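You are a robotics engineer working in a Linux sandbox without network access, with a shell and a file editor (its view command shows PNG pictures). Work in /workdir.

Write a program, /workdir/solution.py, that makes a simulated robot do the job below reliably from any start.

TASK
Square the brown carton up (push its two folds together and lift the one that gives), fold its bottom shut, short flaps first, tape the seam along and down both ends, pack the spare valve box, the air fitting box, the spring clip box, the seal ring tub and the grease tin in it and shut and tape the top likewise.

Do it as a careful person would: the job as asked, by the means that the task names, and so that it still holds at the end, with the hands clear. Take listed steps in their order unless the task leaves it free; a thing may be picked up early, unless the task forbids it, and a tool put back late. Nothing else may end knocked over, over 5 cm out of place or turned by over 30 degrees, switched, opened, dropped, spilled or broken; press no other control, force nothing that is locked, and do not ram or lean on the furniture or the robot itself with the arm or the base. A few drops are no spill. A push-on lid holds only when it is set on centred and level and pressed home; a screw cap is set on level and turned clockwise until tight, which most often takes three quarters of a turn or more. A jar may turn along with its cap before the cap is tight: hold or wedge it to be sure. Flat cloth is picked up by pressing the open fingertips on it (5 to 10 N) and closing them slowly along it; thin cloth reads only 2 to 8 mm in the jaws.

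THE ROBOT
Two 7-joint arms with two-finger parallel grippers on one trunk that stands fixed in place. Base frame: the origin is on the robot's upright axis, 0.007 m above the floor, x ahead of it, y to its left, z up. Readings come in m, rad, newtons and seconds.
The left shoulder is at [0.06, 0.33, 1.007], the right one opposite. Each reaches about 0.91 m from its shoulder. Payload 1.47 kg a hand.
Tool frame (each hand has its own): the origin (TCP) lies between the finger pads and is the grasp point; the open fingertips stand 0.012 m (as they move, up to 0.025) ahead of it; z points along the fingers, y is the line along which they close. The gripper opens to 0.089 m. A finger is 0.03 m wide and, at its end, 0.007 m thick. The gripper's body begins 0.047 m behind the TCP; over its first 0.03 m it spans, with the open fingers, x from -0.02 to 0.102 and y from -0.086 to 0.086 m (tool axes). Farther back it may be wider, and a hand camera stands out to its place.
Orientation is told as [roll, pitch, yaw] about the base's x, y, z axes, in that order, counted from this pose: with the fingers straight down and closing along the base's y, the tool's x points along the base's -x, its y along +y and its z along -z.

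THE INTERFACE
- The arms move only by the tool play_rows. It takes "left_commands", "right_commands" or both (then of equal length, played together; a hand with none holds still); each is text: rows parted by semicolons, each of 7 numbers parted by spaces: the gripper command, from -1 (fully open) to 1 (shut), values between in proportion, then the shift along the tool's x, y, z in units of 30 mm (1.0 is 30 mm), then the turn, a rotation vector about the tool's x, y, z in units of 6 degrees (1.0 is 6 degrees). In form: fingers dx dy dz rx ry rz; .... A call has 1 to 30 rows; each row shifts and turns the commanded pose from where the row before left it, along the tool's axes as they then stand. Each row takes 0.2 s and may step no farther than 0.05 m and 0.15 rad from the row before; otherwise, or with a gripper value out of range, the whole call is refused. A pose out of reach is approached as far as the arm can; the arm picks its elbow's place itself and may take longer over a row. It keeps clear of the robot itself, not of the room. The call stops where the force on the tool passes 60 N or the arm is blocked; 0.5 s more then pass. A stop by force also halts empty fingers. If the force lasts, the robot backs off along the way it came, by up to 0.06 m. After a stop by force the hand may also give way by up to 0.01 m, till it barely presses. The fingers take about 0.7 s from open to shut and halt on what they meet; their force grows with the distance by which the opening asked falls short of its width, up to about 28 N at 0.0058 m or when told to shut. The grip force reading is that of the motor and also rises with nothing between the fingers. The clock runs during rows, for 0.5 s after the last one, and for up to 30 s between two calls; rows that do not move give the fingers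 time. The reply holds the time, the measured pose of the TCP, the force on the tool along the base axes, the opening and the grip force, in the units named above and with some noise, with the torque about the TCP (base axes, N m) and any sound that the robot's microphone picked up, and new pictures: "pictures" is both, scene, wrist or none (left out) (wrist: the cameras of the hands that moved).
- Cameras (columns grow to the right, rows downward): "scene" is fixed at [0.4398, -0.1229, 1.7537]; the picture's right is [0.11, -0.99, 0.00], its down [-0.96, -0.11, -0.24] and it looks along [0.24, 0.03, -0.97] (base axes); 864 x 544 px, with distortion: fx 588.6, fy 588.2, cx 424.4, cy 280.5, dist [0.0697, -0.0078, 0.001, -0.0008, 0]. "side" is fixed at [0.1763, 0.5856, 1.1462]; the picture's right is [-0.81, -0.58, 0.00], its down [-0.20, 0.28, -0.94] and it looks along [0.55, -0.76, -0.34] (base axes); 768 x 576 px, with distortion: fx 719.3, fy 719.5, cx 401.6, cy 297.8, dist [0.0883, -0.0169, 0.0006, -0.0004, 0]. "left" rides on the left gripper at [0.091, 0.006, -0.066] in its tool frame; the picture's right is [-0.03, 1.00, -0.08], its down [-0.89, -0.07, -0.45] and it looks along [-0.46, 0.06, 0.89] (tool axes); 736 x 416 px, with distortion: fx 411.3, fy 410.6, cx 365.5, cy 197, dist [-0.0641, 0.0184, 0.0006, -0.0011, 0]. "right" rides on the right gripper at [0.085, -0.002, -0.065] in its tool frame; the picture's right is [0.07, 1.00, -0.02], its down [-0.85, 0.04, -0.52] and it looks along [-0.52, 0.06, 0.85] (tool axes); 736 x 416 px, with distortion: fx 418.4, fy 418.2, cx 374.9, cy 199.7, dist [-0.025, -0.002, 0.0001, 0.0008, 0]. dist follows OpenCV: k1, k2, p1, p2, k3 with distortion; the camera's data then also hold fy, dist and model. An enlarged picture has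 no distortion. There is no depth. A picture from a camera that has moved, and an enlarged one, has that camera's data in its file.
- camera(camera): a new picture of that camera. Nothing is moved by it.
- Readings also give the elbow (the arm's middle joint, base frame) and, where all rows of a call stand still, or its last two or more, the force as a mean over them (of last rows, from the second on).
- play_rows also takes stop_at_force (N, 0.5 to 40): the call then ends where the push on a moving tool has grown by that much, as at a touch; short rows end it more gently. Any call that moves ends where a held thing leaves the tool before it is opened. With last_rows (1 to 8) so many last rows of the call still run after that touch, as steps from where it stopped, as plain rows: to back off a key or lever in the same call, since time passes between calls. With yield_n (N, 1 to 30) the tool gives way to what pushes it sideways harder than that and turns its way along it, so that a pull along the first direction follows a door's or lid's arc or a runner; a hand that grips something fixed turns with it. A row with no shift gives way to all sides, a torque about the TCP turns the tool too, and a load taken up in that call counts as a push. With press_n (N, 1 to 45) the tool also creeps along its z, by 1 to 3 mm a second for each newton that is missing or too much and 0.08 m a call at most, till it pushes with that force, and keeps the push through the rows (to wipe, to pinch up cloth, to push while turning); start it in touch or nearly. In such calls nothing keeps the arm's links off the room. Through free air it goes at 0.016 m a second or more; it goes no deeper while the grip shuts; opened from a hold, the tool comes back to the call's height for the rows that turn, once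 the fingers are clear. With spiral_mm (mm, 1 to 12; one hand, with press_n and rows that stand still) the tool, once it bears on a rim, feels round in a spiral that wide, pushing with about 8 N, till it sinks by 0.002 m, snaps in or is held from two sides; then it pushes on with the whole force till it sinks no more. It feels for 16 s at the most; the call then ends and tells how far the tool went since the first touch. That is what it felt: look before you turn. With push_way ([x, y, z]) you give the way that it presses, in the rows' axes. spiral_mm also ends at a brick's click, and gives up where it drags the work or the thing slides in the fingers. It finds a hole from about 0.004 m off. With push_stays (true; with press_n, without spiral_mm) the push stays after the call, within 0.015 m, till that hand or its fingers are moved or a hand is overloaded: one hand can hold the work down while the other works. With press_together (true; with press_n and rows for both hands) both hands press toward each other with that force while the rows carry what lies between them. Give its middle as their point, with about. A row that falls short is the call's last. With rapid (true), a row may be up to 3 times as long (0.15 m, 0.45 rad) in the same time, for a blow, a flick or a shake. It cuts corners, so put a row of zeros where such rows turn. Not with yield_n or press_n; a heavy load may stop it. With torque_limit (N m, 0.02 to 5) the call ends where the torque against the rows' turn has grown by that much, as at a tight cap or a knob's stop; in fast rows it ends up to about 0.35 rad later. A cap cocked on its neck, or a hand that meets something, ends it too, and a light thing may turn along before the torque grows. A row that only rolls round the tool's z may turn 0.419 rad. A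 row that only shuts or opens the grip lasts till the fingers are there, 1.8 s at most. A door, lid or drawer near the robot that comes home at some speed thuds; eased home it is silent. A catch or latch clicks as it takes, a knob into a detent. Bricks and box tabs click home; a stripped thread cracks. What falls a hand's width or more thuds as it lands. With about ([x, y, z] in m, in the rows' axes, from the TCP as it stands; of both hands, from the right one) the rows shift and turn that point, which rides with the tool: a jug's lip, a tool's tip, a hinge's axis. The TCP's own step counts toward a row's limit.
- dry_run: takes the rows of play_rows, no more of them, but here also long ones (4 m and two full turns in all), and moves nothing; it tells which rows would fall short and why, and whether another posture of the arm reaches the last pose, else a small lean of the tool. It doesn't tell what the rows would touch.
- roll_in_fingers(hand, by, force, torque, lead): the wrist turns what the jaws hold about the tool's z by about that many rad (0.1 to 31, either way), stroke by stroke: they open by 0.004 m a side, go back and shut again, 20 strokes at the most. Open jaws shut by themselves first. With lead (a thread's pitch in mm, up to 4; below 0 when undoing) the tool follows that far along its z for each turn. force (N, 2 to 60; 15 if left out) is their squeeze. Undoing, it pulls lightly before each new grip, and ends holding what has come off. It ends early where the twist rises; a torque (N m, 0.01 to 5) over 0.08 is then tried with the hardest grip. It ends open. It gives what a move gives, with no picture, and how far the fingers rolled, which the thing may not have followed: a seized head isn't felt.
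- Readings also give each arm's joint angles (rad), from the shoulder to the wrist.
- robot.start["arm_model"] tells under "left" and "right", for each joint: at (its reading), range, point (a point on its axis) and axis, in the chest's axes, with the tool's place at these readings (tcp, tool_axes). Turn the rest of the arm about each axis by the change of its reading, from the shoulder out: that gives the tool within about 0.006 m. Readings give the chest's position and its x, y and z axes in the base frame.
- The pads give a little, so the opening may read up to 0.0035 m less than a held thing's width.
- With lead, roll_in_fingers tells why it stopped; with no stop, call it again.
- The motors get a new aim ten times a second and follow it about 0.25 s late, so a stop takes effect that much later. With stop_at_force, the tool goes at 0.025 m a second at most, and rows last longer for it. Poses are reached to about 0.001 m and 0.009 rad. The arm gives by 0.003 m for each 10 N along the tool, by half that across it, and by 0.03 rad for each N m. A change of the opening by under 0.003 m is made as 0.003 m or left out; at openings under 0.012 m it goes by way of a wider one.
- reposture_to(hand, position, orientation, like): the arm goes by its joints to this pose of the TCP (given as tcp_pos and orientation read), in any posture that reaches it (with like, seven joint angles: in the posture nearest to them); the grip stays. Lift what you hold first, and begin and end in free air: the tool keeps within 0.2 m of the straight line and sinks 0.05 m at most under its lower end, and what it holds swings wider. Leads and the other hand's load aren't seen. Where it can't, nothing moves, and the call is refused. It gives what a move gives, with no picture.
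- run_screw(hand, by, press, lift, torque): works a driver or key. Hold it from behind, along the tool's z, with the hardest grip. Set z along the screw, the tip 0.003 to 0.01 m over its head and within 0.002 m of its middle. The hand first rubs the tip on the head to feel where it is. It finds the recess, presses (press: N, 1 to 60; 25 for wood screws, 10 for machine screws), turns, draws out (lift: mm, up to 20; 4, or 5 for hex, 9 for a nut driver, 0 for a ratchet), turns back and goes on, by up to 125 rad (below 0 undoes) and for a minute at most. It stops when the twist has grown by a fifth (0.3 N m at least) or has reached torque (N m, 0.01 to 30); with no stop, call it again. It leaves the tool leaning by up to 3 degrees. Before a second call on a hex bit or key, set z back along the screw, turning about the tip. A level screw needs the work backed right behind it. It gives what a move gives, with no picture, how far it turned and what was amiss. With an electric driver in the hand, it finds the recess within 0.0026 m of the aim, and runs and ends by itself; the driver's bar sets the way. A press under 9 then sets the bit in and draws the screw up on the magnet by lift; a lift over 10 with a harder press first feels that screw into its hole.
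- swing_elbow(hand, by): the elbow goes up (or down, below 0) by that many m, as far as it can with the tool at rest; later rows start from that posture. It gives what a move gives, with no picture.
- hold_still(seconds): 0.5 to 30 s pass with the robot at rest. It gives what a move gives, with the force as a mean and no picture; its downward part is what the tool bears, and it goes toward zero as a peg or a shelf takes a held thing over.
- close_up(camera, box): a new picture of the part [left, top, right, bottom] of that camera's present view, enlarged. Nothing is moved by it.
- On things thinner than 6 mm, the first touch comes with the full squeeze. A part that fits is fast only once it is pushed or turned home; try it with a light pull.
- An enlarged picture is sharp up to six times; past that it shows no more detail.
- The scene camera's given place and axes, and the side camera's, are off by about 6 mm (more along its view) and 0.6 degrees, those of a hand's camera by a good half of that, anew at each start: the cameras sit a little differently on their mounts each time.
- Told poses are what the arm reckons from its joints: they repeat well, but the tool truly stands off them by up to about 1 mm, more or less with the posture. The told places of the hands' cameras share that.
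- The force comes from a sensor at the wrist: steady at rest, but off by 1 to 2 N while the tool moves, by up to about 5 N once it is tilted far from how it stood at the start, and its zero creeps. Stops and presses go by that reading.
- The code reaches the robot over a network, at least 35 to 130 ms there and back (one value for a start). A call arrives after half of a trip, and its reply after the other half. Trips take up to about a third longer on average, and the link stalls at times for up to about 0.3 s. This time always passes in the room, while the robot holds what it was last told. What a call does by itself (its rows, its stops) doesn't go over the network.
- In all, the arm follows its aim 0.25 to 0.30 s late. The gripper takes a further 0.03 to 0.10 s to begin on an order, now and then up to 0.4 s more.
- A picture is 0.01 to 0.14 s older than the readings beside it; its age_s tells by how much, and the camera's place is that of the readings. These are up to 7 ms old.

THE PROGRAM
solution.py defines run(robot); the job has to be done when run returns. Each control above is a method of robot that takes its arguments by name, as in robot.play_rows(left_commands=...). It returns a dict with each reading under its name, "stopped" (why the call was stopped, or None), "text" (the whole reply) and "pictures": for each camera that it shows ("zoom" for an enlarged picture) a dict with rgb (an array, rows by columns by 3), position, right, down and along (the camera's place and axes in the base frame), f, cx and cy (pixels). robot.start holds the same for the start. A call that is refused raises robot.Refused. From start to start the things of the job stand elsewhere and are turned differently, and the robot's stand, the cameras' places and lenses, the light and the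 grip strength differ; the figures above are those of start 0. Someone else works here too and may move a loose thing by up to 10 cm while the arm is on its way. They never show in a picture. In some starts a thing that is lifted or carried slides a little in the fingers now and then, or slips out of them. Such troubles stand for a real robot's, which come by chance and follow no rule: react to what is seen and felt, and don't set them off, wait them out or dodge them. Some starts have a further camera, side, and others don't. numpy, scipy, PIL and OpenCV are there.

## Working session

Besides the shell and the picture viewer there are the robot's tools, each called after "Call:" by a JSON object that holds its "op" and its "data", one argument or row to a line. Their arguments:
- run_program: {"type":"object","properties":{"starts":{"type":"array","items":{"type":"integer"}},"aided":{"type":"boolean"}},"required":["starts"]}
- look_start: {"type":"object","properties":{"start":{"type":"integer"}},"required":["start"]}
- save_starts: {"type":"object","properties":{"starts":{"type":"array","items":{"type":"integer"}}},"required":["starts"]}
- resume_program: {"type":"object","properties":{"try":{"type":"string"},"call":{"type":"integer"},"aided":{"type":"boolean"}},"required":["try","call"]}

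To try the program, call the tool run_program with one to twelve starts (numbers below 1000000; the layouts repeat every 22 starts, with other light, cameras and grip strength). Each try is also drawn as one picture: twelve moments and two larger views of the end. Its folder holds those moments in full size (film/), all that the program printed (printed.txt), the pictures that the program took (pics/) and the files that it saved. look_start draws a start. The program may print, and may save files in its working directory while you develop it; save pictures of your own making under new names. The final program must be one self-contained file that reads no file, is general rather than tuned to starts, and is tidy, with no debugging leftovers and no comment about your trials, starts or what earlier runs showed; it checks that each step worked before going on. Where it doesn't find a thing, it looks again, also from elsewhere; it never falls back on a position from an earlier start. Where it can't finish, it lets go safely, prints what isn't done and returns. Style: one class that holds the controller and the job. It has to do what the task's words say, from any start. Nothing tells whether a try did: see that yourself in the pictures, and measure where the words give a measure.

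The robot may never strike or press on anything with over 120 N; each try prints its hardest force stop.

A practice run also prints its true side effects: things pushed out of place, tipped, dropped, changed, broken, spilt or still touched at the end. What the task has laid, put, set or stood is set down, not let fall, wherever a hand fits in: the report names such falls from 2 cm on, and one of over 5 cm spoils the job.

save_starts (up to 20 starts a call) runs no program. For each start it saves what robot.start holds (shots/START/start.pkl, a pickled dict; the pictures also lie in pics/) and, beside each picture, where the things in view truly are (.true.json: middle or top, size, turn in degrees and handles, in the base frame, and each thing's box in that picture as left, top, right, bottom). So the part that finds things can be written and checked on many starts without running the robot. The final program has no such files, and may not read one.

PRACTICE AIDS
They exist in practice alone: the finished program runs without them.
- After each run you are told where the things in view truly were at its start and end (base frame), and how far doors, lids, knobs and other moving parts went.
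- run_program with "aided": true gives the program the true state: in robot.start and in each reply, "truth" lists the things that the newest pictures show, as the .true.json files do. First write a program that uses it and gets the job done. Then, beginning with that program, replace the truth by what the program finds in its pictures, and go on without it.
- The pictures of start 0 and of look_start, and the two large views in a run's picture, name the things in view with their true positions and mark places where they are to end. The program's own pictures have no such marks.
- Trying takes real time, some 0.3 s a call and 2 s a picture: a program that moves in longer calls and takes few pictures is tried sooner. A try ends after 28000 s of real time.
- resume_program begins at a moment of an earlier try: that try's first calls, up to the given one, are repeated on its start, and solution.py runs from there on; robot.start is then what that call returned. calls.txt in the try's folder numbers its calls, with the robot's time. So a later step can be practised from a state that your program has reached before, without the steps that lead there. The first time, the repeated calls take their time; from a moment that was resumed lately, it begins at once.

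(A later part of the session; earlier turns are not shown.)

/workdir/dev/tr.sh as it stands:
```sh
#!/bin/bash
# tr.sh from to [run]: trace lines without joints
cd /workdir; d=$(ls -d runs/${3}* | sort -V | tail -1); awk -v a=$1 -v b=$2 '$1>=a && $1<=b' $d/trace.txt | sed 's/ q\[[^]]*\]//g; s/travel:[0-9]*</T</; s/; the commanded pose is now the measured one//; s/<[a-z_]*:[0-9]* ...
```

```bash
cd /workdir && sed -n 1,460p src/d_job.py
```

```text
    # ------------------------------------------------------------------------------------------ clearing the table

    def get_bearings(self):
        """Finds the table and what is on it, and picks the spot to work on."""
        for hand in HANDS:
            self.rest(hand)
        self.calibrate("right")
        pictures = self.calibrate("left")
        self.find_edges(pictures)
        self.look_at_sleeve()
        self.rest("right")
        self.look_for_items()
        self.feel_table()
        self.find_edges(pictures)
        self.look_for_gun()
        self.gun_home = self.gun
        normal, distance = self.edges[0]
        x = max(0.615, (distance + 0.07 * normal[1]) / normal[0] + 0.133)
        y = min(-0.05, 0.33 - np.sqrt(max(0.7 ** 2 - (x - 0.06) ** 2, 0)))
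        self.spot = np.array([x, y, self.table])
        self.brink = (distance + 0.085) * normal + 0.56 * np.cross(normal, Z)

    def feel_table(self):
        """Finds the table's height by touching it where it is bare."""
        things = [*self.items.values(), self.carton()]
        free = max((point for point in self.table_points(0.05) if self.within_reach("left", (point, tool(0, 8)))),
                   key=lambda point: min(distance_to(thing, point)[0] for thing in things))
        self.travel("left", touching(free + 0.12 * Z, Z, tool(self.bearing("left", free), 15)))
        self.opening["left"] = 0
        self.shift("left", -0.09 * Z, speed=0.08)
        if not self.shift("left", -0.07 * Z, stop_at_force=3):
            raise RuntimeError("the table was not felt")
        position, rotation = self.pose("left")
        self.table = (position + rotation @ [-0.0135, 0, TIP[2] - 0.002])[2] - 0.0025
        self.shift("left", 0.1 * Z)

    def table_points(self, margin):
        """A grid over the left part of the table."""
        points = np.array([(x, y, self.table) for x in np.arange(0.46, 0.9, 0.015) for y in np.arange(-0.1, 0.5, 0.015)])
        return points[self.inside_table(points) > margin]

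    def inside_table(self, points):
        return np.min([points @ normal - distance for normal, distance in self.edges], axis=0)

    def carton(self):
        """The carton as it is while items are handled: flat at first, and later standing on the spot."""
        if self.middle == ON_SIDE:
            return block(self.at(-HALF_WIDTH, 0, 0), self.heading, (0.42, 0.275, 0.013))
        return self.standing_carton()

    def standing_carton(self):
        return block(self.spot, ASKEW, (0.26, 0.19, 0.2))

    def others(self, name):
        """The other items and the carton."""
        return [item for other, item in self.items.items() if other != name] + [self.carton()]

    def grip_pose(self, item, heading, pitch, lead=0):
        point = item["foot"] + lead * level(heading) + (item["size"][2] - 0.008) * Z
        return placed(point, tool(heading, pitch), np.array([0, 0, 0.012]))

    def room_for_hand(self, pose, item, obstacles):
        points = hand_points(pose, item["size"][1] + 0.016)
        return min([distance_to(thing, points).min() for thing in obstacles], default=1)

    def plan_grip(self, item, obstacles, pitches, lead=0, least_room=0.002):
        """The heading and pitch from which the left hand takes an item best, or None."""
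        bearing = self.bearing("left", item["foot"])
        headings = bearing + np.arange(-90, 91, 15) if item["round"] else item["heading"] + np.array([0, 180])
        choices = []
        for heading, pitch in itertools.product(headings, pitches):
            pose = self.grip_pose(item, heading, pitch, lead)
            aside = abs(wrap(heading - bearing))
            if aside < 125 and self.within_reach("left", pose) and self.within_reach("left", shifted(pose, 0.1 * Z)):
                room = self.room_for_hand(pose, item, obstacles)
                if room > least_room:
                    choices.append((min(room, 0.015) - 3e-5 * (aside + abs(pitch)), heading, pitch))
        return max(choices)[1:] if choices else None

    def out_of_the_way(self, item, margin=0):
        """Whether an item is clear of the room that the carton and the hands at its ends take up."""
        x, y, _ = (outline_of(item) - self.spot).T
        return np.all(y > np.interp(x, [0.08, 0.2], [0.18, 0.14]) + margin)

    def ready_to_pack(self, name, items):
        """Whether an item is out of the carton's way and can be gripped as its slot asks."""
        item, kind = items[name], ITEMS[name]
        obstacles = [self.standing_carton()] + [items[other] for other in items if other != name]
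        return self.out_of_the_way(item) and bool(self.plan_grip(item, obstacles, [kind["pitch"]], kind["lead"]))

    def plan_parking(self, name, pitch, obstacles, choosy):
        """A place out of the way for an item, or None; if choosy, one where it is ready to pack and hinders no other."""
        ready = [name] + [other for other in self.items if other != name and self.ready_to_pack(other, self.items)]
        points = self.table_points(0.035)
        points = points[(points[:, 1] > self.spot[1] + 0.18) & (distance_to(self.items[name], points) > 0)
                        & (np.min([distance_to(thing, points) for thing in obstacles], axis=0) > 0.03)]
        ranges = np.linalg.norm((points - self.arms["left"]["points"][0])[:, :2], axis=1)
        cost = np.abs(ranges - 0.66 - 0.004 * ITEMS[name]["pitch"]) + 0.3 * np.abs(points[:, 1] - 0.28)
        for room, aside in itertools.product((0.012, 0.004), (0, 30, -30, 60, -60, 90)):
            for point in points[np.argsort(cost)]:
                item = dict(self.items[name], foot=point, heading=self.bearing("left", point) + aside)
                outline, pose = outline_of(item), self.grip_pose(item, item["heading"], pitch)
                if not (self.within_reach("left", shifted(pose, 0.1 * Z + 0.008 * X))
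                        and self.inside_table(outline).min() > 0.008 + room and self.out_of_the_way(item, 0.008)
                        and min(distance_to(thing, outline).min() for thing in obstacles) > 0.01 + room
                        and self.room_for_hand(pose, item, obstacles) > room):
                    continue
                grown = dict(item, size=np.add(item["size"], (room, room, 0)), foot=point + 0.008 * X)
                if not choosy or all(self.ready_to_pack(other, {**self.items, name: grown}) for other in ready):
                    return item
        return None

    def plan_pull(self, item, obstacles):
        """The nearest place to which an item can be slid and where it can then be gripped, or None."""
        points, outline = self.table_points(0.07), outline_of(item)
        points = points[np.argsort(np.linalg.norm(points - item["foot"], axis=1))][4:]
        for gap, point in itertools.product((0.012, 0), points):
            path = np.vstack([outline + part * (point - item["foot"]) for part in np.linspace(0.1, 1, 10)])
            beyond = dict(item, foot=point + 0.025 * level(self.bearing("left", point)))
            if (all(distance_to(thing, path).min() > gap for thing in obstacles)
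                    and self.plan_grip(dict(item, foot=point), obstacles, (10, 25), least_room=0.01)
                    and self.plan_grip(beyond, [], (10, 25))):
                return point
        return None

    def make_room(self):
        """Puts aside the items that are in the carton's way or too far off to be gripped."""
        for _ in range(12):
            self.look_for_items()
            waiting = [name for name, item in self.items.items()
                       if not (self.out_of_the_way(item) and self.plan_grip(item, [], PITCHES))]
            if not waiting:
                return
            self.rearrange(waiting)
        raise RuntimeError("the items could not be put aside")

    def rearrange(self, names):
        """Parks one of these items. If none can be gripped, it slides one clear, or else clears a lane for that."""
        names = sorted(names, key=lambda name: self.items[name]["foot"][0])
        if any(map(self.put_aside, names)):
            return
        for name in names:
            point = self.plan_pull(self.items[name], self.others(name))
            if point is not None:
                self.pull(name, point)
                return
        for name in names:
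            foot, point = self.items[name]["foot"], self.plan_pull(self.items[name], [self.carton()])
            if point is None:
                continue
            lane = block((foot + point) / 2, heading_of(point - foot), (np.linalg.norm(point - foot) + 0.14, 0.14, 0.005))
            gaps = {other: distance_to(lane, outline_of(self.items[other])).min() for other in self.items if other != name}
            if any(self.put_aside(other, lane) for other in sorted(gaps, key=gaps.get)):
                return
        raise RuntimeError("these cannot be reached or put aside: " + ", ".join(names))

    def put_aside(self, name, *keep_free):
        """Moves an item to a parking place; returns whether there is a way to do that."""
        obstacles = [*self.others(name), *keep_free]
        for choosy, room, pitch in itertools.product((True, False), (0.01, 0.002), PITCHES):
            grip = self.plan_grip(self.items[name], obstacles, [pitch], least_room=room)
            parked = grip and self.plan_parking(name, pitch, obstacles, choosy)
            if parked:
                if self.pick(name, *grip):
                    self.park(name, parked, pitch)
                return True
        return False

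    def pull(self, name, point):
        """Slides an item to a point with one hand or, if that gets no hold on it, nearer with both.

        Once the carton stands, it bars the right hand's way.
        """
        foot, bars = self.items[name]["foot"], [] if self.middle == ON_SIDE else [self.standing_carton()]
        hand = "left" if foot[1] > 0 or bars else "right"
        if not self.look_closely(hand, name, self.grip_pose(self.items[name], self.bearing(hand, foot), 45, -0.03)):
            return
        item, behind = self.items[name], np.arange(0, 0.07, 0.002)
        way = point - item["foot"]
        to_edge = behind[distance_to(item, item["foot"] - np.outer(behind, unit(way))) < 0.003].max()
        pose = self.hooking(hand, item["foot"] + min(item["size"]) * Z, to_edge, way, *bars)
        if self.overreach(hand, pose) < STRETCH:
            self.drag(hand, pose, way, press=7)
        self.rest(hand)
        self.look_for_items()
        if np.linalg.norm(self.items[name]["foot"] - item["foot"]) < 0.015 and not bars:
            self.draw_in(self.items[name])

    def draw_in(self, item):
        """Slides an item nearer between the fingertips of both hands, which need not get behind it for that."""
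        def hands(x, gap, back=0, lift=0):
            outline = outline_of(item)
            ys = outline[np.abs(outline[:, 0] - x) < 0.006, 1]
            return [touching(np.array([x - back, y + side * gap, self.table + 0.027 + lift]), side * Y, tool(-28 * side, 58))
                    for side, y in ((1, ys.max()), (-1, ys.min()))]

        x = min(item["foot"][0] - np.arange(0, 0.022, 0.003),
                key=lambda x: max(STRETCH - 0.002, *map(self.overreach, HANDS, hands(x, -0.004))))
        for hand, pose in zip(HANDS, hands(x, 0.04, 0.03, 0.1)):
            self.travel(hand, pose)
            self.opening[hand] = 0
        self.move_pairs([hands(x, 0.025, 0, 0.05)], speed=0.07)
        self.move_pairs([hands(x, 0.025, 0, 0.005)], stop_at_force=4)
        if max(self.pose(hand)[0][2] for hand in HANDS) < hands(x, 0, 0, 0.016)[0][0][2]:
            self.move_pairs([hands(x, 0.02), hands(x, -0.005), hands(x, -0.005, 0.06), hands(x, 0.025, 0.06)], speed=0.04)
        self.move_pairs([hands(x, 0.04, 0.06, 0.1)])
        self.rest("right")
        self.look_at_sleeve()
        self.rest("right")

    def pick(self, name, heading, pitch, lead=0):
        """Lifts an item with the left hand, unless it is no longer where it was; returns whether it did."""
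        if not self.look_closely("left", name, self.grip_pose(self.items[name], heading, pitch)):
            return False
        item = self.items[name]
        if not item["round"]:
            heading += wrap(2 * (item["heading"] - heading)) / 2
        pose = self.grip_pose(item, heading, pitch, lead)
        self.opening["left"] = max(item["size"][1:]) + 0.016
        self.move(left=[shifted(pose, 0.055 * Z), shifted(pose, 0.032 * Z)], speed=0.12)
        if self.move(left=pose, stop_at_force=5):
            raise RuntimeError(f"the fingers do not get round the {name}")
        self.grip(item)
        self.move(left=shifted(pose, 0.07 * Z), speed=0.12)
        return True

    def grip(self, item):
        """Closes the left fingers on an item; on a box no harder than it takes, since its card would crush.

        A box may lie on either of its long faces, so its larger width is tried first.
        """
        widths = [item["size"][1]] if item["round"] else sorted(item["size"][1:], reverse=True)
        squeezes = [widths[0] - 0.02] if item["round"] else (0.0026, 0.0038, 0.005, 0.0062)
        for width, squeeze in itertools.product(widths, squeezes):
            self.fingers("left", width - squeeze)
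            if self.now["left_finger_force"] > 5.5:
                self.holding["left"] = True
                item["size"][1:] = self.now["left_opening"] + 0.001, item["size"][1:].sum() - width
                return
            self.fingers("left", width + 0.004)
        raise RuntimeError("an item was not felt between the fingers")

    def set_down(self, item, pose, dodge):
        """Lowers the held item to a pose and lets go; if it meets something on the way, it dodges by a vector."""
        for dodges in range(3):
            if dodges:
                self.shift("left", 0.006 * Z, dodge, speed=0.04)
            self.move(left=shifted(pose, dodges * dodge - 0.008 * Z), stop_at_force=3)
            if self.pose("left")[0][2] - pose[0][2] < 0.014:
                break
        self.holding["left"] = False
        self.fingers("left", item["size"][1] + 0.007)

    def park(self, name, parked, pitch):
        parked["size"] = self.items[name]["size"]
        pose = self.grip_pose(parked, parked["heading"], pitch)
        self.move(left=[self.halfway(shifted(pose, 0.07 * Z)), shifted(pose, 0.07 * Z), shifted(pose, 0.03 * Z)])
        self.set_down(parked, pose, -0.025 * Y)
        self.shift("left", 0.1 * Z)
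        self.items[name] = parked

    def halfway(self, pose):
        """A pose halfway to another, by which the left hand turns the way that its wrist allows."""
        position, rotation = self.aim["left"]
        bearing = self.bearing("left", position)
        here, there = (wrap(heading_of(axes[:, 0]) - bearing) for axes in (rotation, pose[1]))
        return (position + pose[0]) / 2, turn(Z, (there - here) / 2) @ rotation

    # --------------------------------------------------------------------------------------------- squaring it up

    def at(self, along, across, height):
        """A point by the carton: along its length toward the left, across it away from the robot, over the table."""
        return self.foot + along * level(self.heading) + across * level(self.heading - 90) + height * Z

    def square_up(self):
        for _ in range(9):
            angle = self.look_at_sleeve()
            if angle > 81:
                return
            if angle > 14:
                self.set_creases()
            else:
                self.open_sleeve()
        raise RuntimeError("the carton does not stay square")

    def at_folds(self, angle, force, across=(0, 0)):
        """The poses in which the hands push on the sleeve's two folds with a force, while it is open by an angle."""
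        edge, give, climb = np.array([-0.015, 0, 0.0215]), force / STIFFNESS, np.interp(angle, [55, 90], [0, 0.06])
        left = self.at(HALF_LENGTH + 0.002 - give - climb * cos(angle), across[0], 0.001 + climb * sin(angle))
        right = self.at(give - HALF_LENGTH - 0.003 - 2 * HALF_WIDTH * cos(angle), across[1],
                        2 * HALF_WIDTH * sin(angle) - 0.005 - angle / 15000)
        return (placed(left, tool(self.heading, -np.clip(angle - 60, 0, 35)), edge),
                placed(right, tool(self.heading - 180), edge))

    def room_by_gun(self, pose, opening):
        """How far the right hand keeps from the gun in a pose."""
        origin, axes = self.gun
        points = np.vstack([hand_points(pose, opening), hand_points(pose, 0.4 * opening)])
        parts = [block(origin + axes @ [x, y, 0], heading_of(axes[:, 0]), (length, width, 0.04), length == width)
                 for x, y, length, width in GUN_PARTS]
        return min(distance_to(part, points).min() for part in parts)

    def plan_clasp(self):
        """How far off its middle each hand reaches its fold of the flat carton and keeps clear of the gun, or None."""
        choices = []
        for across in itertools.product((0, -0.04, 0.04, -0.07, 0.07, -0.1, 0.1), repeat=2):
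            poses = self.at_folds(2, -16, across)
            room = self.room_by_gun(poses[1], 0.055)
            if np.ptp(across) < 0.15 and room > 0.003 and all(map(self.within_reach, HANDS, poses)):
                choices.append((min(room, 0.009) - 0.001 * (np.abs(across).sum() + 2 * np.ptp(across)), across))
        return max(choices)[1] if choices else None

    def nudge_sleeve(self):
        """Slides the flat carton away from the gun: by its right fold if the shut fingers fit in, else by its face."""
        fold = -HALF_LENGTH - 2 * HALF_WIDTH
        places = [(fold - 0.015, across) for across in sorted(np.linspace(-0.12, 0.12, 13), key=abs)]
        choices = [*itertools.product((0.012, 0.003), places), (0, (fold + 0.12, 0))]
        for (room, place), pitch in itertools.product(choices, (0, 15, 30, 45)):
            pose = touching(self.at(*place, 0.002), Z, tool(self.heading - 90, pitch))
            if self.within_reach("right", shifted(pose, 0.09 * Z)) and self.room_by_gun(pose, 0) > room:
                self.drag("right", pose, 0.045 * level(self.heading), opening=0)
                return
        raise RuntimeError("the flat carton cannot be reached")

    def open_sleeve(self):
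        """Slides the flat carton to the spot; if it has the folds by their middle, it pushes them and lifts the right one."""
        self.look_for_gun()
        across = self.plan_clasp()
        if across is None:
            self.nudge_sleeve()
            return
        beside = self.at_folds(2, -16, across)
        for hand, pose in zip(HANDS[::-1], beside[::-1]):
            self.travel(hand, shifted(pose, 0.09 * Z - 0.02 * X))
            self.opening[hand] = 0.055
        self.move_pairs([[shifted(pose, height * Z) for pose in beside] for height in (0.08, 0.065)], speed=0.1)
        if not self.move_pairs([[shifted(pose, 0.002 * Z) for pose in beside]], stop_at_force=4):
            self.move_pairs([self.at_folds(2, force, across) for force in (-8, 7)], speed=0.025)
            self.foot, self.heading = self.spot, ACROSS
            self.move_pairs([self.at_folds(2, 7, across)], speed=0.06, spin=10)
            if any(across):
                self.move_pairs([self.at_folds(2, -10, across)], speed=0.05)
            else:
                self.move_pairs([self.at_folds(2, 24)], speed=0.025)
                arc = [(5, 24), (10, 18), (20, 10), (30, 6), (45, 4), (60, 3), (75, 2), (90, 1), (100, 1)]
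                self.move_pairs([self.at_folds(*step) for step in arc], speed=0.045)
                self.move_pairs([self.at_folds(angle, -4) for angle in (85, 70, 55, 40)] + [self.at_folds(25, -25)], speed=0.1)
        self.move(**{hand: shifted(self.aim[hand], 0.15 * Z + side * 0.03 * level(self.heading) - 0.02 * X)
                     for hand, side in zip(HANDS, (1, -1))})

    def set_creases(self):
        """Pins the half open carton by a flap and folds it well past square, so that it springs back to square."""
        away, edge = level(self.heading - 90), np.array([-0.015, 0, 0.0215])
        pin = placed(self.at(-0.02, -0.121, 0), tool(self.heading - 180, 0, 55))
        self.travel("left", shifted(pin, 0.11 * Z - 0.09 * away), POSTURE_PIN)
        self.opening.update(left=0, right=0.055)
        self.move(left=[shifted(pin, 0.018 * Z - 0.03 * away), shifted(pin, 0.018 * Z)], speed=0.1)
        self.move(left=shifted(pin, -0.003 * Z), speed=0.03)

        def on_fold(angle, gap=0.003):
            point = self.at(-HALF_LENGTH - gap - 2 * HALF_WIDTH * cos(angle), 0, 2 * HALF_WIDTH * sin(angle) - 0.012)
            return placed(point, tool(self.heading - 180, -20), edge)

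        def on_wall(angle, gap=BOARD):
            point = self.at(-HALF_LENGTH - 0.158 * cos(angle) - gap * sin(angle), 0,
                            BOARD + 0.158 * sin(angle) - gap * cos(angle))
            return placed(point, tool(self.heading - 180, -np.clip(110 - angle, 0, 20)), edge)

        self.travel("right", shifted(on_fold(16, 0.02), 0.15 * Z))
        self.move(right=on_fold(16, 0.02))
        self.move(right=[on_fold(angle) for angle in (20, 35, 50, 70, 85)]
                  + [on_wall(angle) for angle in (95, 105, 120, 135)], speed=0.07)
        self.call("hold_still", seconds=14)
        self.move(right=[on_wall(angle, 0.008) for angle in (120, 100, 80, 65)], speed=0.08)
        self.shift("right", 0.12 * Z)
        self.shift("left", 0.022 * Z, -0.06 * away, 0.2 * Z + 0.15 * Y)

    # ------------------------------------------------------------------------------------------ turning it about

    def clasp(self, point, heading, pitch, inward, gap):
        """The poses of both hands with their fingertips a gap away from the carton's end walls."""
        return [touching(point + side * (HALF_LENGTH + BOARD + gap) * level(heading), side * level(heading),
                         tool(heading - 90, pitch) @ turn(X, -side * inward)) for side in (1, -1)]

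    def tip_over(self, *rests):
        """Tips the carton away from the robot between both hands, a quarter turn for each rest that is given."""
        def hands(foot, heading, height, tipped, gap):
            offset = turn(level(heading), tipped) @ (0.03 * Z - 0.03 * level(heading - 90))
            return self.clasp(foot + height * Z + offset, heading, 75 - tipped, 65, gap)

        for hand, pose in zip(HANDS, hands(self.foot, self.heading, 0.21, 0, 0.06)):
            self.travel(hand, pose, POSTURE_TIP[hand])
            self.opening[hand] = 0
        for middle in rests:
            here = (self.foot, self.heading)
            self.move_pairs([hands(*here, 0.19, 0, 0.05), hands(*here, self.middle, 0, 0.04)], speed=0.1)
            before = self.force("left") - self.force("right")
            self.move_pairs([hands(*here, self.middle, 0, -0.007)], speed=0.05)
            if (self.force("left") - self.force("right") - before) @ level(self.heading) < 5:
                raise RuntimeError("the carton was not felt between the hands")
            self.move_pairs([hands(self.foot + part * (self.spot - self.foot),
                                   self.heading + part * (ACROSS - self.heading), 0.19, 90 * part, -0.007)
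                             for part in np.linspace(0, 1, 7)] + [hands(self.spot, ACROSS, middle + 0.012, 90, -0.007)],
                            speed=0.15, spin=35)
            self.foot, self.heading, self.middle = self.spot, ACROSS, middle
            self.move_pairs([hands(self.spot, ACROSS, middle - 0.002, 90, -0.007)], speed=0.03)
            self.move_pairs([hands(self.spot, ACROSS, middle, 90, 0.03)], speed=0.06)
            self.move_pairs([hands(self.spot, ACROSS, 0.21, tipped, 0.06) for tipped in (90, 45, 0)])
        self.move_pairs([hands(self.spot, ACROSS, 0.3, 0, 0.08)])

    def turn_askew(self):
        """Turns the open carton on the spot, by its near long flap."""
        def pinch(part):
            heading = self.heading + part * (ASKEW - self.heading)
            point = self.foot + part * (self.spot - self.foot) - (HALF_WIDTH + BOARD / 2) * level(heading - 90)
            return point + (self.middle + HALF_HEIGHT + 0.07) * Z, tool(heading - 180)

        for _ in range(4):
            self.look_at_carton(shut=False)
            if np.linalg.norm(self.foot - self.spot) < 0.02 and abs(self.heading - ASKEW) < 5:
                return
            self.travel("right", shifted(pinch(0), 0.09 * Z))
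            self.fingers("right", 0.06)
            self.move(right=pinch(0), speed=0.1)
            self.fingers("right", 0)
            lag = 0.045 * level(ASKEW) * (self.middle == ON_FLAPS)  # with no bottom yet, its far wall trails
            self.move(right=[shifted(pinch(part), part * lag) for part in np.linspace(0, 1, 7)] + [pinch(1)],
                      speed=0.05, spin=30)
            self.fingers("right", 0.04)
            self.shift("right", 0.09 * Z)
            self.foot, self.heading = self.spot, ASKEW
        raise RuntimeError("the carton could not be turned")

    def turn_shut(self, goal):
        """Turns the carton on the spot to a heading, between both hands, once its flaps are folded."""
        def hands(part, gap, lift=0):
            heading = self.heading + part * (goal - self.heading)
            point = self.foot + part * (self.spot - self.foot) - 0.02 * level(heading - 90)
            return self.clasp(point + (self.middle + HALF_HEIGHT - 0.012 + lift) * Z, heading, 40, 0, gap)

        if np.linalg.norm(self.foot - self.spot) < 0.03 and abs(self.heading - goal) < 8:
            return
        for hand, pose in zip(HANDS[::-1], hands(0, 0.022, 0.07)[::-1]):
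            self.travel(hand, pose)
            self.opening[hand] = 0
        self.move_pairs([hands(0, 0.022, 0.04), hands(0, 0.022), hands(0, -0.001)], speed=0.04)
        self.move_pairs([hands(part, -0.001) for part in np.linspace(0, 1, 11)], speed=0.1, spin=25)
        self.move_pairs([hands(1, 0.025)], speed=0.05)
        self.move_pairs([hands(1, 0.06, 0.1)])
        self.foot, self.heading = self.spot, goal
        self.look_at_carton(shut=True)

    def stand_bottom_up(self):
        if self.middle == ON_SIDE:
            self.square_up()
            self.tip_over(ON_FLAPS)
        self.turn_askew()

    def stand_upright(self):
```

```bash
cd /workdir && sed -n 461,940p src/d_job.py
```

```text
        if self.middle == ON_FLAPS:
            self.look_at_carton(shut=True)
            self.turn_shut(ACROSS)
            self.tip_over(ON_SIDE, ON_BOTTOM)
        elif self.middle == ON_SIDE:
            self.look_at_sleeve()
            self.tip_over(ON_BOTTOM)
        self.turn_askew()

    # ------------------------------------------------------------------------------------------ folding the flaps

    def on_short_flap(self, end, angle, radius, across):
        """A point on the outside of the near (1) or far (-1) short flap, and the normal there."""
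        out = end * level(self.heading)
        normal = cos(angle) * out + sin(angle) * Z
        hinge = self.at(end * (HALF_LENGTH + BOARD / 2), across, self.middle + HALF_HEIGHT - SHORT_DROP)
        return hinge + radius * (cos(angle) * Z - sin(angle) * out) + BOARD / 2 * normal, normal

    def on_long_flap(self, hand, angle, inset=None, gap=0):
        """The pose of a hand on its long flap: on the edge, firmly enough to lead it by friction, or inset from it."""
        if hand == "left":
            side, along, rotation = 1, 0.07, tool(self.heading - 90, 0, -20)
        else:
            side, along, rotation = -1, -0.03, tool(self.heading + 90, -22)
        radius = FLAP - (inset or np.interp(angle, [0, 30, 60, 90], [0.0095, 0.0055, 0.0025, 0.0005]))
        across = HALF_WIDTH + BOARD / 2 + (BOARD / 2 + gap) * cos(angle) - radius * sin(angle)
        height = self.middle + HALF_HEIGHT + radius * cos(angle) + (BOARD / 2 + gap) * sin(angle)
        return placed(self.at(along, side * across, height), rotation)

    def fold_shut(self):
        """Folds the four flaps that stand up. It ends with the left hand pressing on the seam."""
        def near_flap(angle, gap=0):
            point, normal = self.on_short_flap(1, angle, np.interp(angle, [20, 55], [0.068, 0.045]), -0.027)
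            return touching(point + gap * normal, normal, tool(self.heading - 180, 50))

        def far_flap(angle, gap=0):
            point, normal = self.on_short_flap(-1, angle, np.interp(angle, [0, 90], [0.062, 0.076]), -0.036)
            rotation = tool(self.heading + 90, -12, np.interp(angle, [0, 48], [18, 0]))
            return placed(point + gap * normal, rotation, np.array([0.0135, -0.046, 0.012]))

        # Both short flaps go down together; the open right hand then spans the gap and holds the two.
        self.travel("right", shifted(far_flap(0, 0.024), 0.08 * Z))
        self.fingers("right", OPEN)
        self.travel("left", shifted(near_flap(0, 0.016), 0.07 * Z))
        self.fingers("left", 0)
        self.move(left=near_flap(0, 0.016), right=far_flap(0, 0.024), speed=0.1)
        angles = [(0, 0), (15, 15), (32, 28), (50, 38), (68, 48), (85, 60), (100, 75), (100, 90)]
        self.move_pairs([(near_flap(near), far_flap(far)) for near, far in angles]
                        + [(near_flap(100), far_flap(90, -0.011))], speed=0.05)
        self.shift("left", 0.03 * Z + 0.02 * level(self.heading), 0.12 * Z + 0.04 * level(self.heading))
        self.travel("left", shifted(self.aim["left"], 0.02 * Z))  # brings the elbow back up

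        # Half folded, the left long flap keeps the short ones down, and the right hand is free for its own.
        self.move(left=shifted(self.on_long_flap("left", 0), 0.04 * Z))
        self.move(left=[self.on_long_flap("left", angle) for angle in (0, 5, 15, 30, 40, 50)], speed=0.045)
        self.shift("right", -0.12 * self.aim["right"][1][:, 2], speed=0.12)
        self.opening["right"] = 0
        self.move(right=shifted(self.on_long_flap("right", 0), 0.03 * Z), speed=0.05)
        self.move(right=[self.on_long_flap("right", angle) for angle in (0, 5, 15, 30, 45, 60, 75, 84, 70, 55)],
                  speed=0.045)
        self.close_seam()

    def shut_long_flaps(self):
        """Shuts the long flaps anew, which have been folded before."""
        for hand in HANDS[::-1]:
            self.travel(hand, shifted(self.on_long_flap(hand, 10, 0.01, 0.01), 0.05 * Z))
            self.opening[hand] = 0
            self.move(**{hand: [self.on_long_flap(hand, angle, 0.01, 0.005) for angle in (10, 30, 50)]}, speed=0.06)
        self.close_seam()

    def close_seam(self):
        """Shuts the right long flap by its face, which leaves the seam free for the left hand and its flap."""
        self.move(right=[self.on_long_flap("right", *step) for step in
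                         ((48, 0.028, 0.006), (62, 0.03, 0.002), (76, 0.032), (90, 0.032))], speed=0.045)
        if self.move(left=[self.on_long_flap("left", angle) for angle in (60, 75, 90)], stop_at_force=18):
            raise RuntimeError("a long flap jammed")
        self.shift("left", -0.007 * Z, speed=0.04)
        self.shift("right", 0.03 * Z, 0.1 * Z + 0.1 * level(self.heading + 90))
        self.hold_seam()

    def hold_seam(self):
        """Makes the left hand press firmly on the shut flaps; a stop of either arm takes that pressure off."""
        for _ in range(4):
            self.shift("left", (self.force("left")[2] - 20) / STIFFNESS * Z, speed=0.04)
            offset = self.pose("left")[0] - self.on_long_flap("left", 90)[0]
            if self.force("left")[2] > 16 or offset[2] < -0.007:
                break
        self.seam_held = -0.007 < offset[2] < 0.008 and np.linalg.norm(offset) < 0.032
        if not self.seam_held:
            raise RuntimeError("the flaps are not held shut")

    # ---------------------------------------------------------------------------------------------------- taping

    def holding_gun(self, gun):
        """The pose of the right hand that gives the gun a pose."""
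        position, rotation = self.gun_in_hand
        return gun[0] + gun[1] @ position, gun[1] @ rotation

    def roller_at(self, along, height, slope, across=0):
        """The pose that puts the roller at a point by the seam, with the handle rising at a slope along it."""
        back = cos(slope) * level(self.heading) + sin(slope) * Z
        side = level(self.heading + 90)
        point = self.at(along, across, self.middle + HALF_HEIGHT + BOARD / 2 + height)
        return self.holding_gun((point, np.column_stack([-back, np.cross(back, side), side])))

    def carrying_pose(self):
        return np.array([0.6, -0.5, self.table + 0.27]), tool(-20, 40)

    def take_gun(self):
        """Takes up the gun by its handle, after bringing it to lie so that this can be done."""
        self.gun_in_hand = grip_on_gun()
        for _ in range(10):
            self.look_for_gun()
            remedy = self.remedy_for_gun()
            if remedy:
                remedy()
                if self.seam_held:
                    self.hold_seam()
                    self.look_at_seam()
            elif self.look_closely_at_gun():
                grip = self.holding_gun(self.gun)
                if self.grip_handle(grip):
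                    self.gun_as_gripped = self.find_gun_in_hand(self.picture("right", open_hand=False))
                    if self.gun_as_gripped is not None:
                        self.holding["right"], self.handle_width = True, self.now["right_opening"]
                        self.shift("right", 0.06 * Z, speed=0.05)
                        self.move(right=[shifted(grip, 0.12 * Z - 0.05 * X), self.carrying_pose()])
                        return
                self.leave_handle()
        raise RuntimeError("the tape gun could not be taken up")

    def remedy_for_gun(self):
        """What has to be done next so that the gun can be taken up as it lies, or None."""
        origin, axes = self.gun
        end, hub_up = origin + axes @ GUN_END, axes[2, 2]
        if hub_up < -0.5 and self.inside_table(end) < -0.03 and abs(heading_of(axes[:, 0]) + 8) < 15:
            return self.roll_gun_over
        if (hub_up < 0.5 or axes[:, 0] @ level(self.bearing("right", origin + axes @ GUN_GRIP)) < -0.25
                or np.any(distance_to(self.standing_carton(), [origin, end]) < (0.07, 0.13))):
            return self.fetch_gun
        if not self.within_reach("right", shifted(self.holding_gun(self.gun), 0.05 * Z)):
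            return self.pull_gun
        return None

    def grip_handle(self, pose):
        """Lowers the right fingers round the gun's handle and shuts them; returns whether they have it."""
        self.opening["right"] = 0.065
        self.move(right=shifted(pose, 0.045 * Z), speed=0.1)
        self.move(right=pose, stop_at_force=4)
        if np.linalg.norm(self.pose("right")[0] - pose[0]) > 0.005:
            return False
        self.fingers("right", 0)
        return self.has_hold("right")

    def leave_handle(self):
        self.holding["right"] = False
        self.fingers("right", 0.075)
        self.shift("right", 0.05 * Z, 0.08 * Z - 0.04 * X)

    def measure_gun_in_hand(self):
        slip = self.find_gun_in_hand(self.picture("right", open_hand=False))
        if slip is None:
            raise RuntimeError("the tape gun sits askew in the fingers")
        self.gun_in_hand = grip_on_gun(*(slip - self.gun_as_gripped))

    def pull_gun(self):
        """Slides the gun nearer: by its handle if it lies crosswise, which turns it too, or else by its roll."""
        origin, axes = self.gun
        outward = level(self.bearing("right", origin + axes @ GUN_HUB))
        crosswise = outward @ axes[:, 1]
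        if abs(crosswise) > 0.5:
            top, to_edge = [-0.215, GUN_GRIP[1], 0.012], 0.014
            way = -0.06 * unit(outward + np.sign(crosswise) * axes[:, 1])
        else:
            top, to_edge, way = GUN_HUB, ROLL_RADIUS, -0.07 * outward
        self.drag("right", self.hooking("right", origin + axes @ top, to_edge, way), way)

    def drag_gun(self):
        """Slides a fallen gun by its roll toward the free part of the table."""
        origin, axes = self.gun
        top = origin + axes @ (GUN_HUB * [1, 1, axes[2, 2]])
        doubt = 0.027 * (abs(axes[2, 2]) < 0.5)  # the place of a gun that stands on edge is known only roughly
        way = (0.1 + 2 * doubt) * unit((self.brink - 0.1 * Y - top) * [1, 1, 0])
        self.drag("right", self.hooking("right", top, ROLL_RADIUS + doubt, way, self.standing_carton()), way)

    def fetch_gun(self):
        """Brings a fallen gun to the table's edge, and its handle toward the robot as far as one grip allows."""
        (origin, axes), carton = self.gun, self.standing_carton()
        point, middle, heading = origin + axes @ GUN_HANDLE, origin + axes @ GUN_MIDDLE, heading_of(axes[:, 0])
        way, bearing = (self.brink - middle) * [1, 1, 0], self.bearing("right", point)
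        aside = wrap(2 * (heading - bearing)) / 2
        for pitch in (0, 20, GUN_PITCH):
            grip = point, tool(bearing + aside, pitch)
            room = distance_to(carton, hand_points(grip, OPEN)).min()
            if room > 0.01 and self.within_reach("right", shifted(grip, 0.1 * Z)):
                break
        else:
            self.drag_gun()
            return
        twist = np.clip(aside + wrap(heading_of(self.edges[0][0]) - 8 - heading), pitch - 130, 130 - pitch) - aside
        turns = [turn(Z, angle) for angle in np.linspace(0, twist, 6)]
        if abs(axes[2, 2]) < 0.5:  # it stands on edge, and is tilted till it comes to lie
            way += 0.05 * X
            tilt = np.sign(level(heading + 90) @ level(bearing))
            turns = [turn(level(heading), tilt * angle) for angle in (0, 25, 50)]
        poses = [grip, shifted(grip, way * [0.3, 0.5, 0])]
        poses += [(middle + way + rotation @ (point - middle), rotation @ grip[1]) for rotation in turns]
        self.travel("right", shifted(grip, 0.1 * Z))
        if self.grip_handle(grip):
            self.move(right=[shifted(pose, 0.012 * Z) for pose in poses] + poses[-1:], speed=0.1)
        self.leave_handle()

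    def roll_gun_over(self):
        """Rolls over a gun that lies hub down at the table's edge, with the hand in line with its handle."""
        def on_end(lift, roll, pitch=90):
            origin, axes = self.gun
            return origin + axes @ GUN_END + lift * Z, tool(heading_of(axes[:, 0]), pitch) @ turn(Z, -roll)

        self.travel("right", on_end(0.08, 35, 80), POSTURE_ROLL)
        if self.grip_handle(on_end(0, 8)):
            self.move(right=[on_end(0.027 * sin(roll) ** 0.5, roll) for roll in range(20, 181, 20)])
        self.fingers("right", 0.05)
        self.move(right=[shifted(self.aim["right"], 0.045 * Z), on_end(0.12, 90, 60)], speed=0.1)

    def place_for_gun(self):
        """The pose in which the gun was found, or the nearest to it that the arm reaches."""
        home, axes = self.gun_home
        middle = home + axes @ GUN_MIDDLE
        nearer = -level(self.bearing("right", middle))
        choices = itertools.product(np.arange(0, 0.2, 0.01), range(-60, 61, 6))
        for distance, twist in sorted(choices, key=lambda choice: np.hypot((choice[0] / 0.04) ** 2, (choice[1] / 25) ** 2)):
            rotation = turn(Z, twist) @ axes
            place = middle + distance * nearer - rotation @ GUN_MIDDLE, rotation
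            if self.within_reach("right", shifted(self.holding_gun(place), 0.05 * Z)):
                return place
        raise RuntimeError("the tape gun's place is out of reach")

    def put_gun_back(self):
        pose = self.holding_gun(self.place_for_gun())
        self.travel("right", self.carrying_pose())
        self.move(right=[shifted(pose, 0.12 * Z - 0.05 * X), shifted(pose, 0.035 * Z)], speed=0.15)
        self.move(right=shifted(pose, 0.001 * Z), stop_at_force=10)
        self.leave_handle()

    def roll_on_wall(self, end, slope, *heights):
        """Presses the roller on the near (1) or far (-1) wall at height after height; returns the along aimed at."""
        along = end * (HALF_LENGTH + BOARD + ROLLER + 0.012)
        self.move(right=self.roller_at(along, heights[0], slope), speed=0.1)
        self.gun_weight, opening, push = self.force("right"), self.now["right_opening"], 0
        for height in heights:
            for _ in range(8):
                along -= end * np.clip((6.5 - push) * (1 / STIFFNESS + GUN_GIVE * sin(slope) ** 2), -0.004, 0.012)
                self.roll((along, height, slope))
                push = end * (self.force("right") - self.gun_weight) @ level(self.heading)
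                pried = self.now["right_opening"] > opening + 0.0009  # a weak grip passes on no more
                if push > (4.3 if pried else 5.7):
                    break
            else:
                raise RuntimeError("the roller did not bear on the carton's end")
        return along

    def roll_on_seam(self, height, *stops):
        """Rolls from stop to stop, each an along and a slope, and keeps up the push; returns the height aimed at."""
        for along, slope in stops:
            for _ in range(3):
                self.roll((along, height, slope))
                push = np.linalg.norm(self.force("right") - self.gun_weight)
                height += np.clip((push - 8) * (1 / STIFFNESS + GUN_GIVE * cos(slope) ** 2), -0.005, 0.004)
                if push > 5.5:
                    break
            else:
                raise RuntimeError("the roller did not bear on the seam")
        return height

    def roll(self, *way):
        self.move(right=[self.roller_at(*point) for point in way], speed=0.04, spin=20)

    def lay_strip(self):
        """Lays one strip up the far end, along the seam and down the near end, and cuts it."""
        end = HALF_LENGTH + BOARD
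        self.travel("right", self.roller_at(-0.16, 0.02, 81, -0.14), POSTURE_TAPE)
        self.measure_gun_in_hand()
        self.hold_seam()
        self.move(right=[self.roller_at(-0.165, -0.052, 81, -0.1), self.roller_at(-0.165, -0.052, 81)], speed=0.15)
        if self.now["right_opening"] < self.handle_width - 0.0002:
            raise RuntimeError("the tape gun's handle has slid to the fingertips")
        self.sounds = []
        far = self.roll_on_wall(-1, 81, -0.052)
        self.roll((far, -0.008, 76), (-end - 0.008, 0.003, 74), (-end - 0.004, ROLLER, 73), (-end + 0.006, ROLLER, 73))
        height = self.roll_on_seam(0.007, (-end + 0.014, 73), (-0.075, 73), (-0.025, 73))
        if "rip" not in self.sounds:
            raise RuntimeError("the tape was not heard to unroll")

        # Tape and roller hold the flaps now; the left hand makes way, and then steadies the carton from the side.
        pin = placed(self.at(0, 0.025, self.middle + HALF_HEIGHT), tool(90, -30))
        lifted = shifted(self.aim["left"], 0.06 * Z + 0.01 * level(self.heading))
        self.seam_held = False
        self.move(left=[lifted, shifted(lifted, 0.12 * level(self.heading - 90)), shifted(pin, 0.05 * Z + 0.16 * Y)])
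        self.roll_on_seam(height, (0.02, 66), (0.07, 58), (end - 0.008, 42))
        self.move(left=shifted(pin, 0.025 * Z))
        self.move(left=shifted(pin, -0.012 * Z), speed=0.04)
        self.roll((end, ROLLER, 40), (end + 0.02, ROLLER, 40))
        near = self.roll_on_wall(1, 39, -0.012, -0.033, -0.053)

        # Raising the handle brings the blade to the wall.
        self.sounds = []
        for slope in (44, 48, 51, 54):
            self.roll((near + 0.003, -0.053, slope))
            if "snap" in self.sounds:
                break
        self.move(right=self.roller_at(0.165, -0.05, 45), speed=0.13)
        self.move(left=[shifted(pin, 0.05 * Z), shifted(pin, 0.1 * Z + 0.15 * Y)])
        self.move(right=[self.roller_at(0.165, 0.04, 50), self.roller_at(0.12, 0.1, 50, -0.03)], speed=0.13)

    def tape_seam(self):
        """Tapes the seam; once more if the tape is not seen all along."""
        strips = 0
        while self.seam_held or not self.tape_is_laid():
            if strips == 2:
                raise RuntimeError("the tape does not lie all along the seam and down both ends")
            if not self.seam_held:
                self.turn_shut(ASKEW)
                self.shut_long_flaps()
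            self.look_at_seam()
            self.take_gun()
            self.lay_strip()
            self.put_gun_back()
            strips += 1

    def tidy_gun(self):
        """Puts the gun back if it is not where it belongs."""
        self.look_for_gun()
        (origin, axes), (home, home_axes) = self.gun, self.place_for_gun()
        if (np.linalg.norm(origin - home + (axes - home_axes) @ GUN_MIDDLE) > 0.02
                or abs(wrap(heading_of(axes[:, 0]) - heading_of(home_axes[:, 0]))) > 10):
            self.take_gun()
            self.put_gun_back()

    # --------------------------------------------------------------------------------------------------- packing

    def pack(self):
        """Packs the items that are left, while the right hand backs the carton."""
        for name in ITEMS:
            if name not in self.packed:
                self.look_for_items()
                self.pack_item(name)
        self.leave_carton()
        self.look_at_carton(shut=False)

    def pack_item(self, name):
        kind = ITEMS[name]
        for _ in range(8):
            grip = self.plan_grip(self.items[name], self.others(name), [kind["pitch"]], kind["lead"], 0)
            if not grip:
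                self.leave_carton()
                self.rearrange([name])
                continue
            self.back_up_carton()
            if self.pick(name, *grip, kind["lead"]):
                self.put_in(name)
                return
        raise RuntimeError(f"the {name} could not be packed")

    def backing_pose(self):
        """The pose in which the right fingertips lie against the carton's near long wall."""
        return placed(self.at(0, -HALF_WIDTH - BOARD - 0.001, 0.08), tool(self.heading - 90, 60), np.array([0.0145, 0, 0.012]))

    def backs_carton(self):
        return np.linalg.norm(self.aim["right"][0] - self.backing_pose()[0]) < 0.02

    def back_up_carton(self):
        """Sets the right hand against the carton, so that it cannot be pushed that way."""
        away, pose = level(self.heading - 90), self.backing_pose()
        if not self.backs_carton():
            self.travel("right", shifted(pose, 0.17 * Z - 0.06 * away))
            self.opening["right"] = OPEN
            self.move(right=shifted(pose, -0.03 * away))
        self.move(right=pose, speed=0.04)

    def leave_carton(self):
        if self.backs_carton():
            self.shift("right", -0.06 * level(self.heading - 90), 0.17 * Z)

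    def put_in(self, name):
        """Carries the held item over the flaps, lowers it into the middle of the carton and on into its slot."""
        kind, far = ITEMS[name], self.heading - 180
        item = dict(self.items[name], foot=self.at(*kind["slot"], 2 * BOARD))
        slot = self.grip_pose(item, far + kind["turn"], kind["pitch"], kind["lead"])
        gate = (self.at(0, 0, 0.275), tool(far, 18))
        self.move(left=(self.aim["left"][0] * [0.9, 1, 0] + gate[0][2] * Z, tool(heading_of(self.aim["left"][1][:, 0]), 18)))
        try:
            self.move(left=[self.halfway(gate), gate])
            self.move(left=[shifted(gate, -0.08 * Z), shifted(slot, 0.07 * Z), shifted(slot, 0.055 * Z)], speed=0.1)
            self.set_down(item, slot, 0.011 * level(self.heading - 90))
        finally:  # an item that slips out over the opening is in the carton too
            if not self.holding["left"] and distance_to(self.standing_carton(), self.pose("left")[0] * [1, 1, 0]) < -0.02:
                self.packed.append(name)
                del self.items[name]
        self.shift("left", 0.045 * Z, speed=0.08)
        if kind["sweep"]:
            self.sweep(item, *kind["sweep"])
        self.move(left=[shifted(slot, 0.07 * Z), shifted(gate, -0.08 * Z), gate], speed=0.12)

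    def sweep(self, item, along, pitch):
        """Pushes a box over to the near long wall; the fingers rise as they go, so that they do not wedge it."""
        _, width, height = item["size"]

        def finger(across, lift, roll):
            point = self.at(along, across, height + lift + 0.0155 * sin(pitch))
            return placed(point, tool(self.heading - 180, pitch, roll))

        self.fingers("left", 0)
        start, end = width / 2 + 0.015, width + 0.01 - HALF_WIDTH
        self.move(left=finger(start, 0.022, 11), speed=0.08)
        self.move(left=[finger(start, -0.008, 11), finger(start - 0.008, -0.008, 4), finger(end, -0.002, -8)],
                  stop_at_force=7)
        self.move(left=[finger(end + 0.01, 0.002, -8), finger(0, 0.025, 0)], speed=0.08)

    # --------------------------------------------------------------------------------------------------- the job

    def steps(self):
        """The steps of the job, each with how often it may be begun."""
        return [("find the things", self.get_bearings, 2),
                ("make room", self.make_room, 6),
                ("square the carton up", self.stand_bottom_up, 4),
                ("fold the bottom shut", self.fold_shut, 1),
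                ("tape the bottom", self.tape_seam, 6),
                ("stand it upright", self.stand_upright, 3),
                ("pack the items", self.pack, 8),
                ("fold the top shut", self.fold_shut, 1),
                ("tape the top", self.tape_seam, 6),
                ("put the tape gun back", self.tidy_gun, 3)]

    def persist(self, step, tries):
        """Does a step; where that fails, the hands let go, and it is begun anew."""
        for tried in range(tries):
            try:
                if tried:
                    self.let_go("right")
                    if not self.seam_held:
                        self.let_go("left")
                step()
                return
            except RuntimeError:
                if tried == tries - 1:
                    raise

    def let_go(self, hand):
        """Sets down what a hand holds, and takes the hand up and away."""
        if hand == "left" and self.holding[hand]:
            self.shift(hand, (self.table - self.aim[hand][0][2]) * Z, stop_at_force=3)
            self.holding[hand] = False
            self.fingers(hand, self.now["left_opening"] + 0.012)
        ways = [shifted(self.aim[hand], rise * Z) for rise in np.arange(0, self.table + 0.34 - self.aim[hand][0][2], 0.02)]
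        self.move(**{hand: [pose for pose in ways if self.within_reach(hand, pose)][-1:]}, speed=0.12)
        if self.holding[hand]:
            self.shift(hand, 0.08 * Z - 0.03 * X)
            self.put_gun_back()
        self.rest(hand)

    def do_job(self):
        steps = self.steps()
        for done, (_, step, tries) in enumerate(steps):
            try:
                self.persist(step, tries)
            except (RuntimeError, self.robot.Refused) as error:
                print(f"Stopped: {error}. Not done:", "; ".join(name for name, *_ in steps[done:]))
                break
        for hand in HANDS[::-1]:
            try:
                self.let_go(hand)
            except (RuntimeError, self.robot.Refused) as error:
                print(f"The {hand} hand is not clear: {error}.")
```

```bash
cd /workdir && sed -n 1700,1706p solution.py; dev/tr.sh 228 245 066_start181; echo; dev/tr.sh 436 475 066_start179
```

```text
            self.roll((near + 0.003, -0.053, slope))
            if "snap" in self.sounds:
                break
        self.move(right=self.roller_at(0.165, -0.05, 45), speed=0.13)
        self.move(left=[shifted(pin, 0.05 * Z), shifted(pin, 0.1 * Z + 0.15 * Y)])
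        self.move(right=[self.roller_at(0.165, 0.04, 50), self.roller_at(0.12, 0.1, 50, -0.03)], speed=0.13)

228 408 roll:1668 l p[719 -28 970] F[-0.9 1.3 18.3] o0.0/18 r p[488 82 1078] F[-6.2 3.4 -4.5] o22.1/25 
229 409 roll:1668 l p[719 -28 970] F[-0.9 1.2 18.1] o0.0/19 r p[489 82 1058] F[-6.3 3.5 -3.9] o22.1/25 heard: rip
230 410 roll:1668 l p[719 -28 970] F[-0.6 1.5 18.0] o0.0/19 r p[488 82 1037] F[-5.6 3.3 -4.3] o22.1/25 heard: rip
231 411 roll:1668 l p[719 -28 970] F[-0.1 0.8 17.7] o0.0/19 r p[489 81 1038] F[-6.0 3.1 -4.1] o22.3/25 
232 412 roll:1668 l p[719 -28 970] F[-0.5 1.0 18.1] o0.0/19 r p[500 74 1048] F[-4.5 2.3 -4.5] o22.3/25 
233 413 roll:1668 l p[719 -28 970] F[-0.1 0.8 17.9] o0.0/19 r p[508 68 1055] F[-5.5 3.4 -3.4] o22.3/25 heard: snap
234 414 lay_strip:1703<tape_seam:1718 l p[719 -28 970] F[-0.5 1.0 18.1] o0.0/19 r p[472 91 1053] F[-1.1 0.1 -4.7] o22.3/25 
235 415 lay_strip:1704<tape_seam:1718 l p[716 -27 993] F[-1.4 1.5 -0.6] o0.0/15 left hand out of reach, approached as far as the arm can: row 2 (row 2: the arm is stretched; short by 0.019 m and 0.0 r
236 415  scene
237 415  side
238 416 let_go:1847 r p[472 91 1093] F[-0.6 -0.5 -4.7] o22.3/25 
239 417 let_go:1849 r p[442 92 1173] F[-0.6 -0.1 -4.9] o22.3/25 
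240 421 T r p[600 -500 1022] F[-1.3 -0.1 -4.8] o22.1/25 
241 424 put_gun_back:1633<let_go:1850 r p[730 -627 820] F[-1.4 0.6 -4.5] o22.1/25 
242 426 put_gun_back:1634<let_go:1850 r p[730 -626 787] F[-0.5 0.0 -2.8] o22.1/25 
243 428 fingers:526 r p[730 -626 786] F[-1.2 0.2 -0.5] o74.8/0 
244 430 leave_handle:1550 r p[690 -626 915] F[-1.1 0.0 -0.3] o74.8/0 
245 432 T r p[520 -470 1269] F[-1.1 0.2 -0.7] o74.8/0 

436 814 fingers:526 l p[583 -13 893] F[-5.9 5.3 21.2] o0.0/20 r p[694 -648 796] F[0.9 0.3 0.8] o22.0/28 
437 814 take_gun:1515<tape_seam:1717 right
438 817 take_gun:1518<tape_seam:1717 l p[583 -13 893] F[-5.7 5.1 21.1] o0.0/20 r p[693 -649 857] F[1.1 0.2 -3.4] o22.0/28 
439 819 take_gun:1519<tape_seam:1717 l p[583 -13 893] F[-4.6 4.3 20.4] o0.0/20 r p[599 -501 1036] F[1.0 -0.1 -3.7] o22.0/29 
440 822 T r p[698 -331 1034] F[0.6 0.1 -0.3] o0.0/22 heard: thud | stopped (right hand): the held thing left the tool
441 822  scene
442 822  side
443 824 let_go:1847 r p[697 -331 1093] F[0.6 -0.1 0.7] o0.0/22 
444 827 T r p[520 -470 1270] F[1.0 0.2 0.2] o0.0/23 
445 829 T r p[565 -206 1112] F[0.4 0.6 1.0] o0.0/22 
446 831 fingers:526 r p[566 -206 1113] F[0.4 0.7 0.9] o88.8/0 
447 831 look_at_seam:901<tape_seam:1716 right
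448 834 T r p[520 -471 1271] F[1.1 0.1 0.4] o88.8/0 
449 834 look_for_gun:907 right
450 836 fingers:526 r p[520 -470 1270] F[1.4 0.0 0.5] o20.0/0 
451 836  scene
452 836  side
453 838 T r p[566 -206 1112] F[0.3 0.3 1.2] o20.0/0 
454 840 fingers:526 r p[566 -206 1112] F[0.3 0.4 1.1] o88.8/0 
455 840 look_at_seam:901<tape_seam:1716 right
456 842 T r p[520 -470 1271] F[1.3 0.4 0.7] o88.8/0 
457 842 look_for_gun:907 right
458 844 fingers:526 r p[521 -470 1270] F[1.3 0.0 0.6] o19.6/0 
459 844  scene
460 844  side
461 846 T r p[566 -206 1112] F[0.4 0.7 1.0] o19.6/0 
462 848 fingers:526 r p[566 -207 1112] F[0.4 0.7 1.1] o88.8/0 
463 848 look_at_seam:901<tape_seam:1716 right
464 851 T r p[521 -470 1270] F[1.1 0.1 0.5] o88.8/0 
465 851 look_for_gun:907 right
466 853 T l p[584 -14 897] F[-0.9 1.5 5.9] o0.0/20 r p[625 -580 1126] F[1.1 0.5 0.3] o88.8/0 
467 853 look_for_gun:907 right
468 855 T r p[622 -601 1159] F[1.3 0.1 0.3] o88.8/0 
469 855 look_for_gun:907 right
470 858 T r p[597 -407 1119] F[1.0 0.5 1.0] o88.8/0 
471 858 look_for_gun:907 right
472 860 fingers:526 r p[597 -407 1119] F[0.9 0.6 1.0] o19.6/0 
473 863 T r p[891 -166 929] F[1.0 0.4 0.8] o19.6/0 
474 864 drag:576 r p[891 -167 899] F[1.2 0.4 0.6] o19.6/0 
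475 867 drag:577 r p[892 -167 852] F[1.1 0.2 0.8] o19.6/0  TOUCH
```

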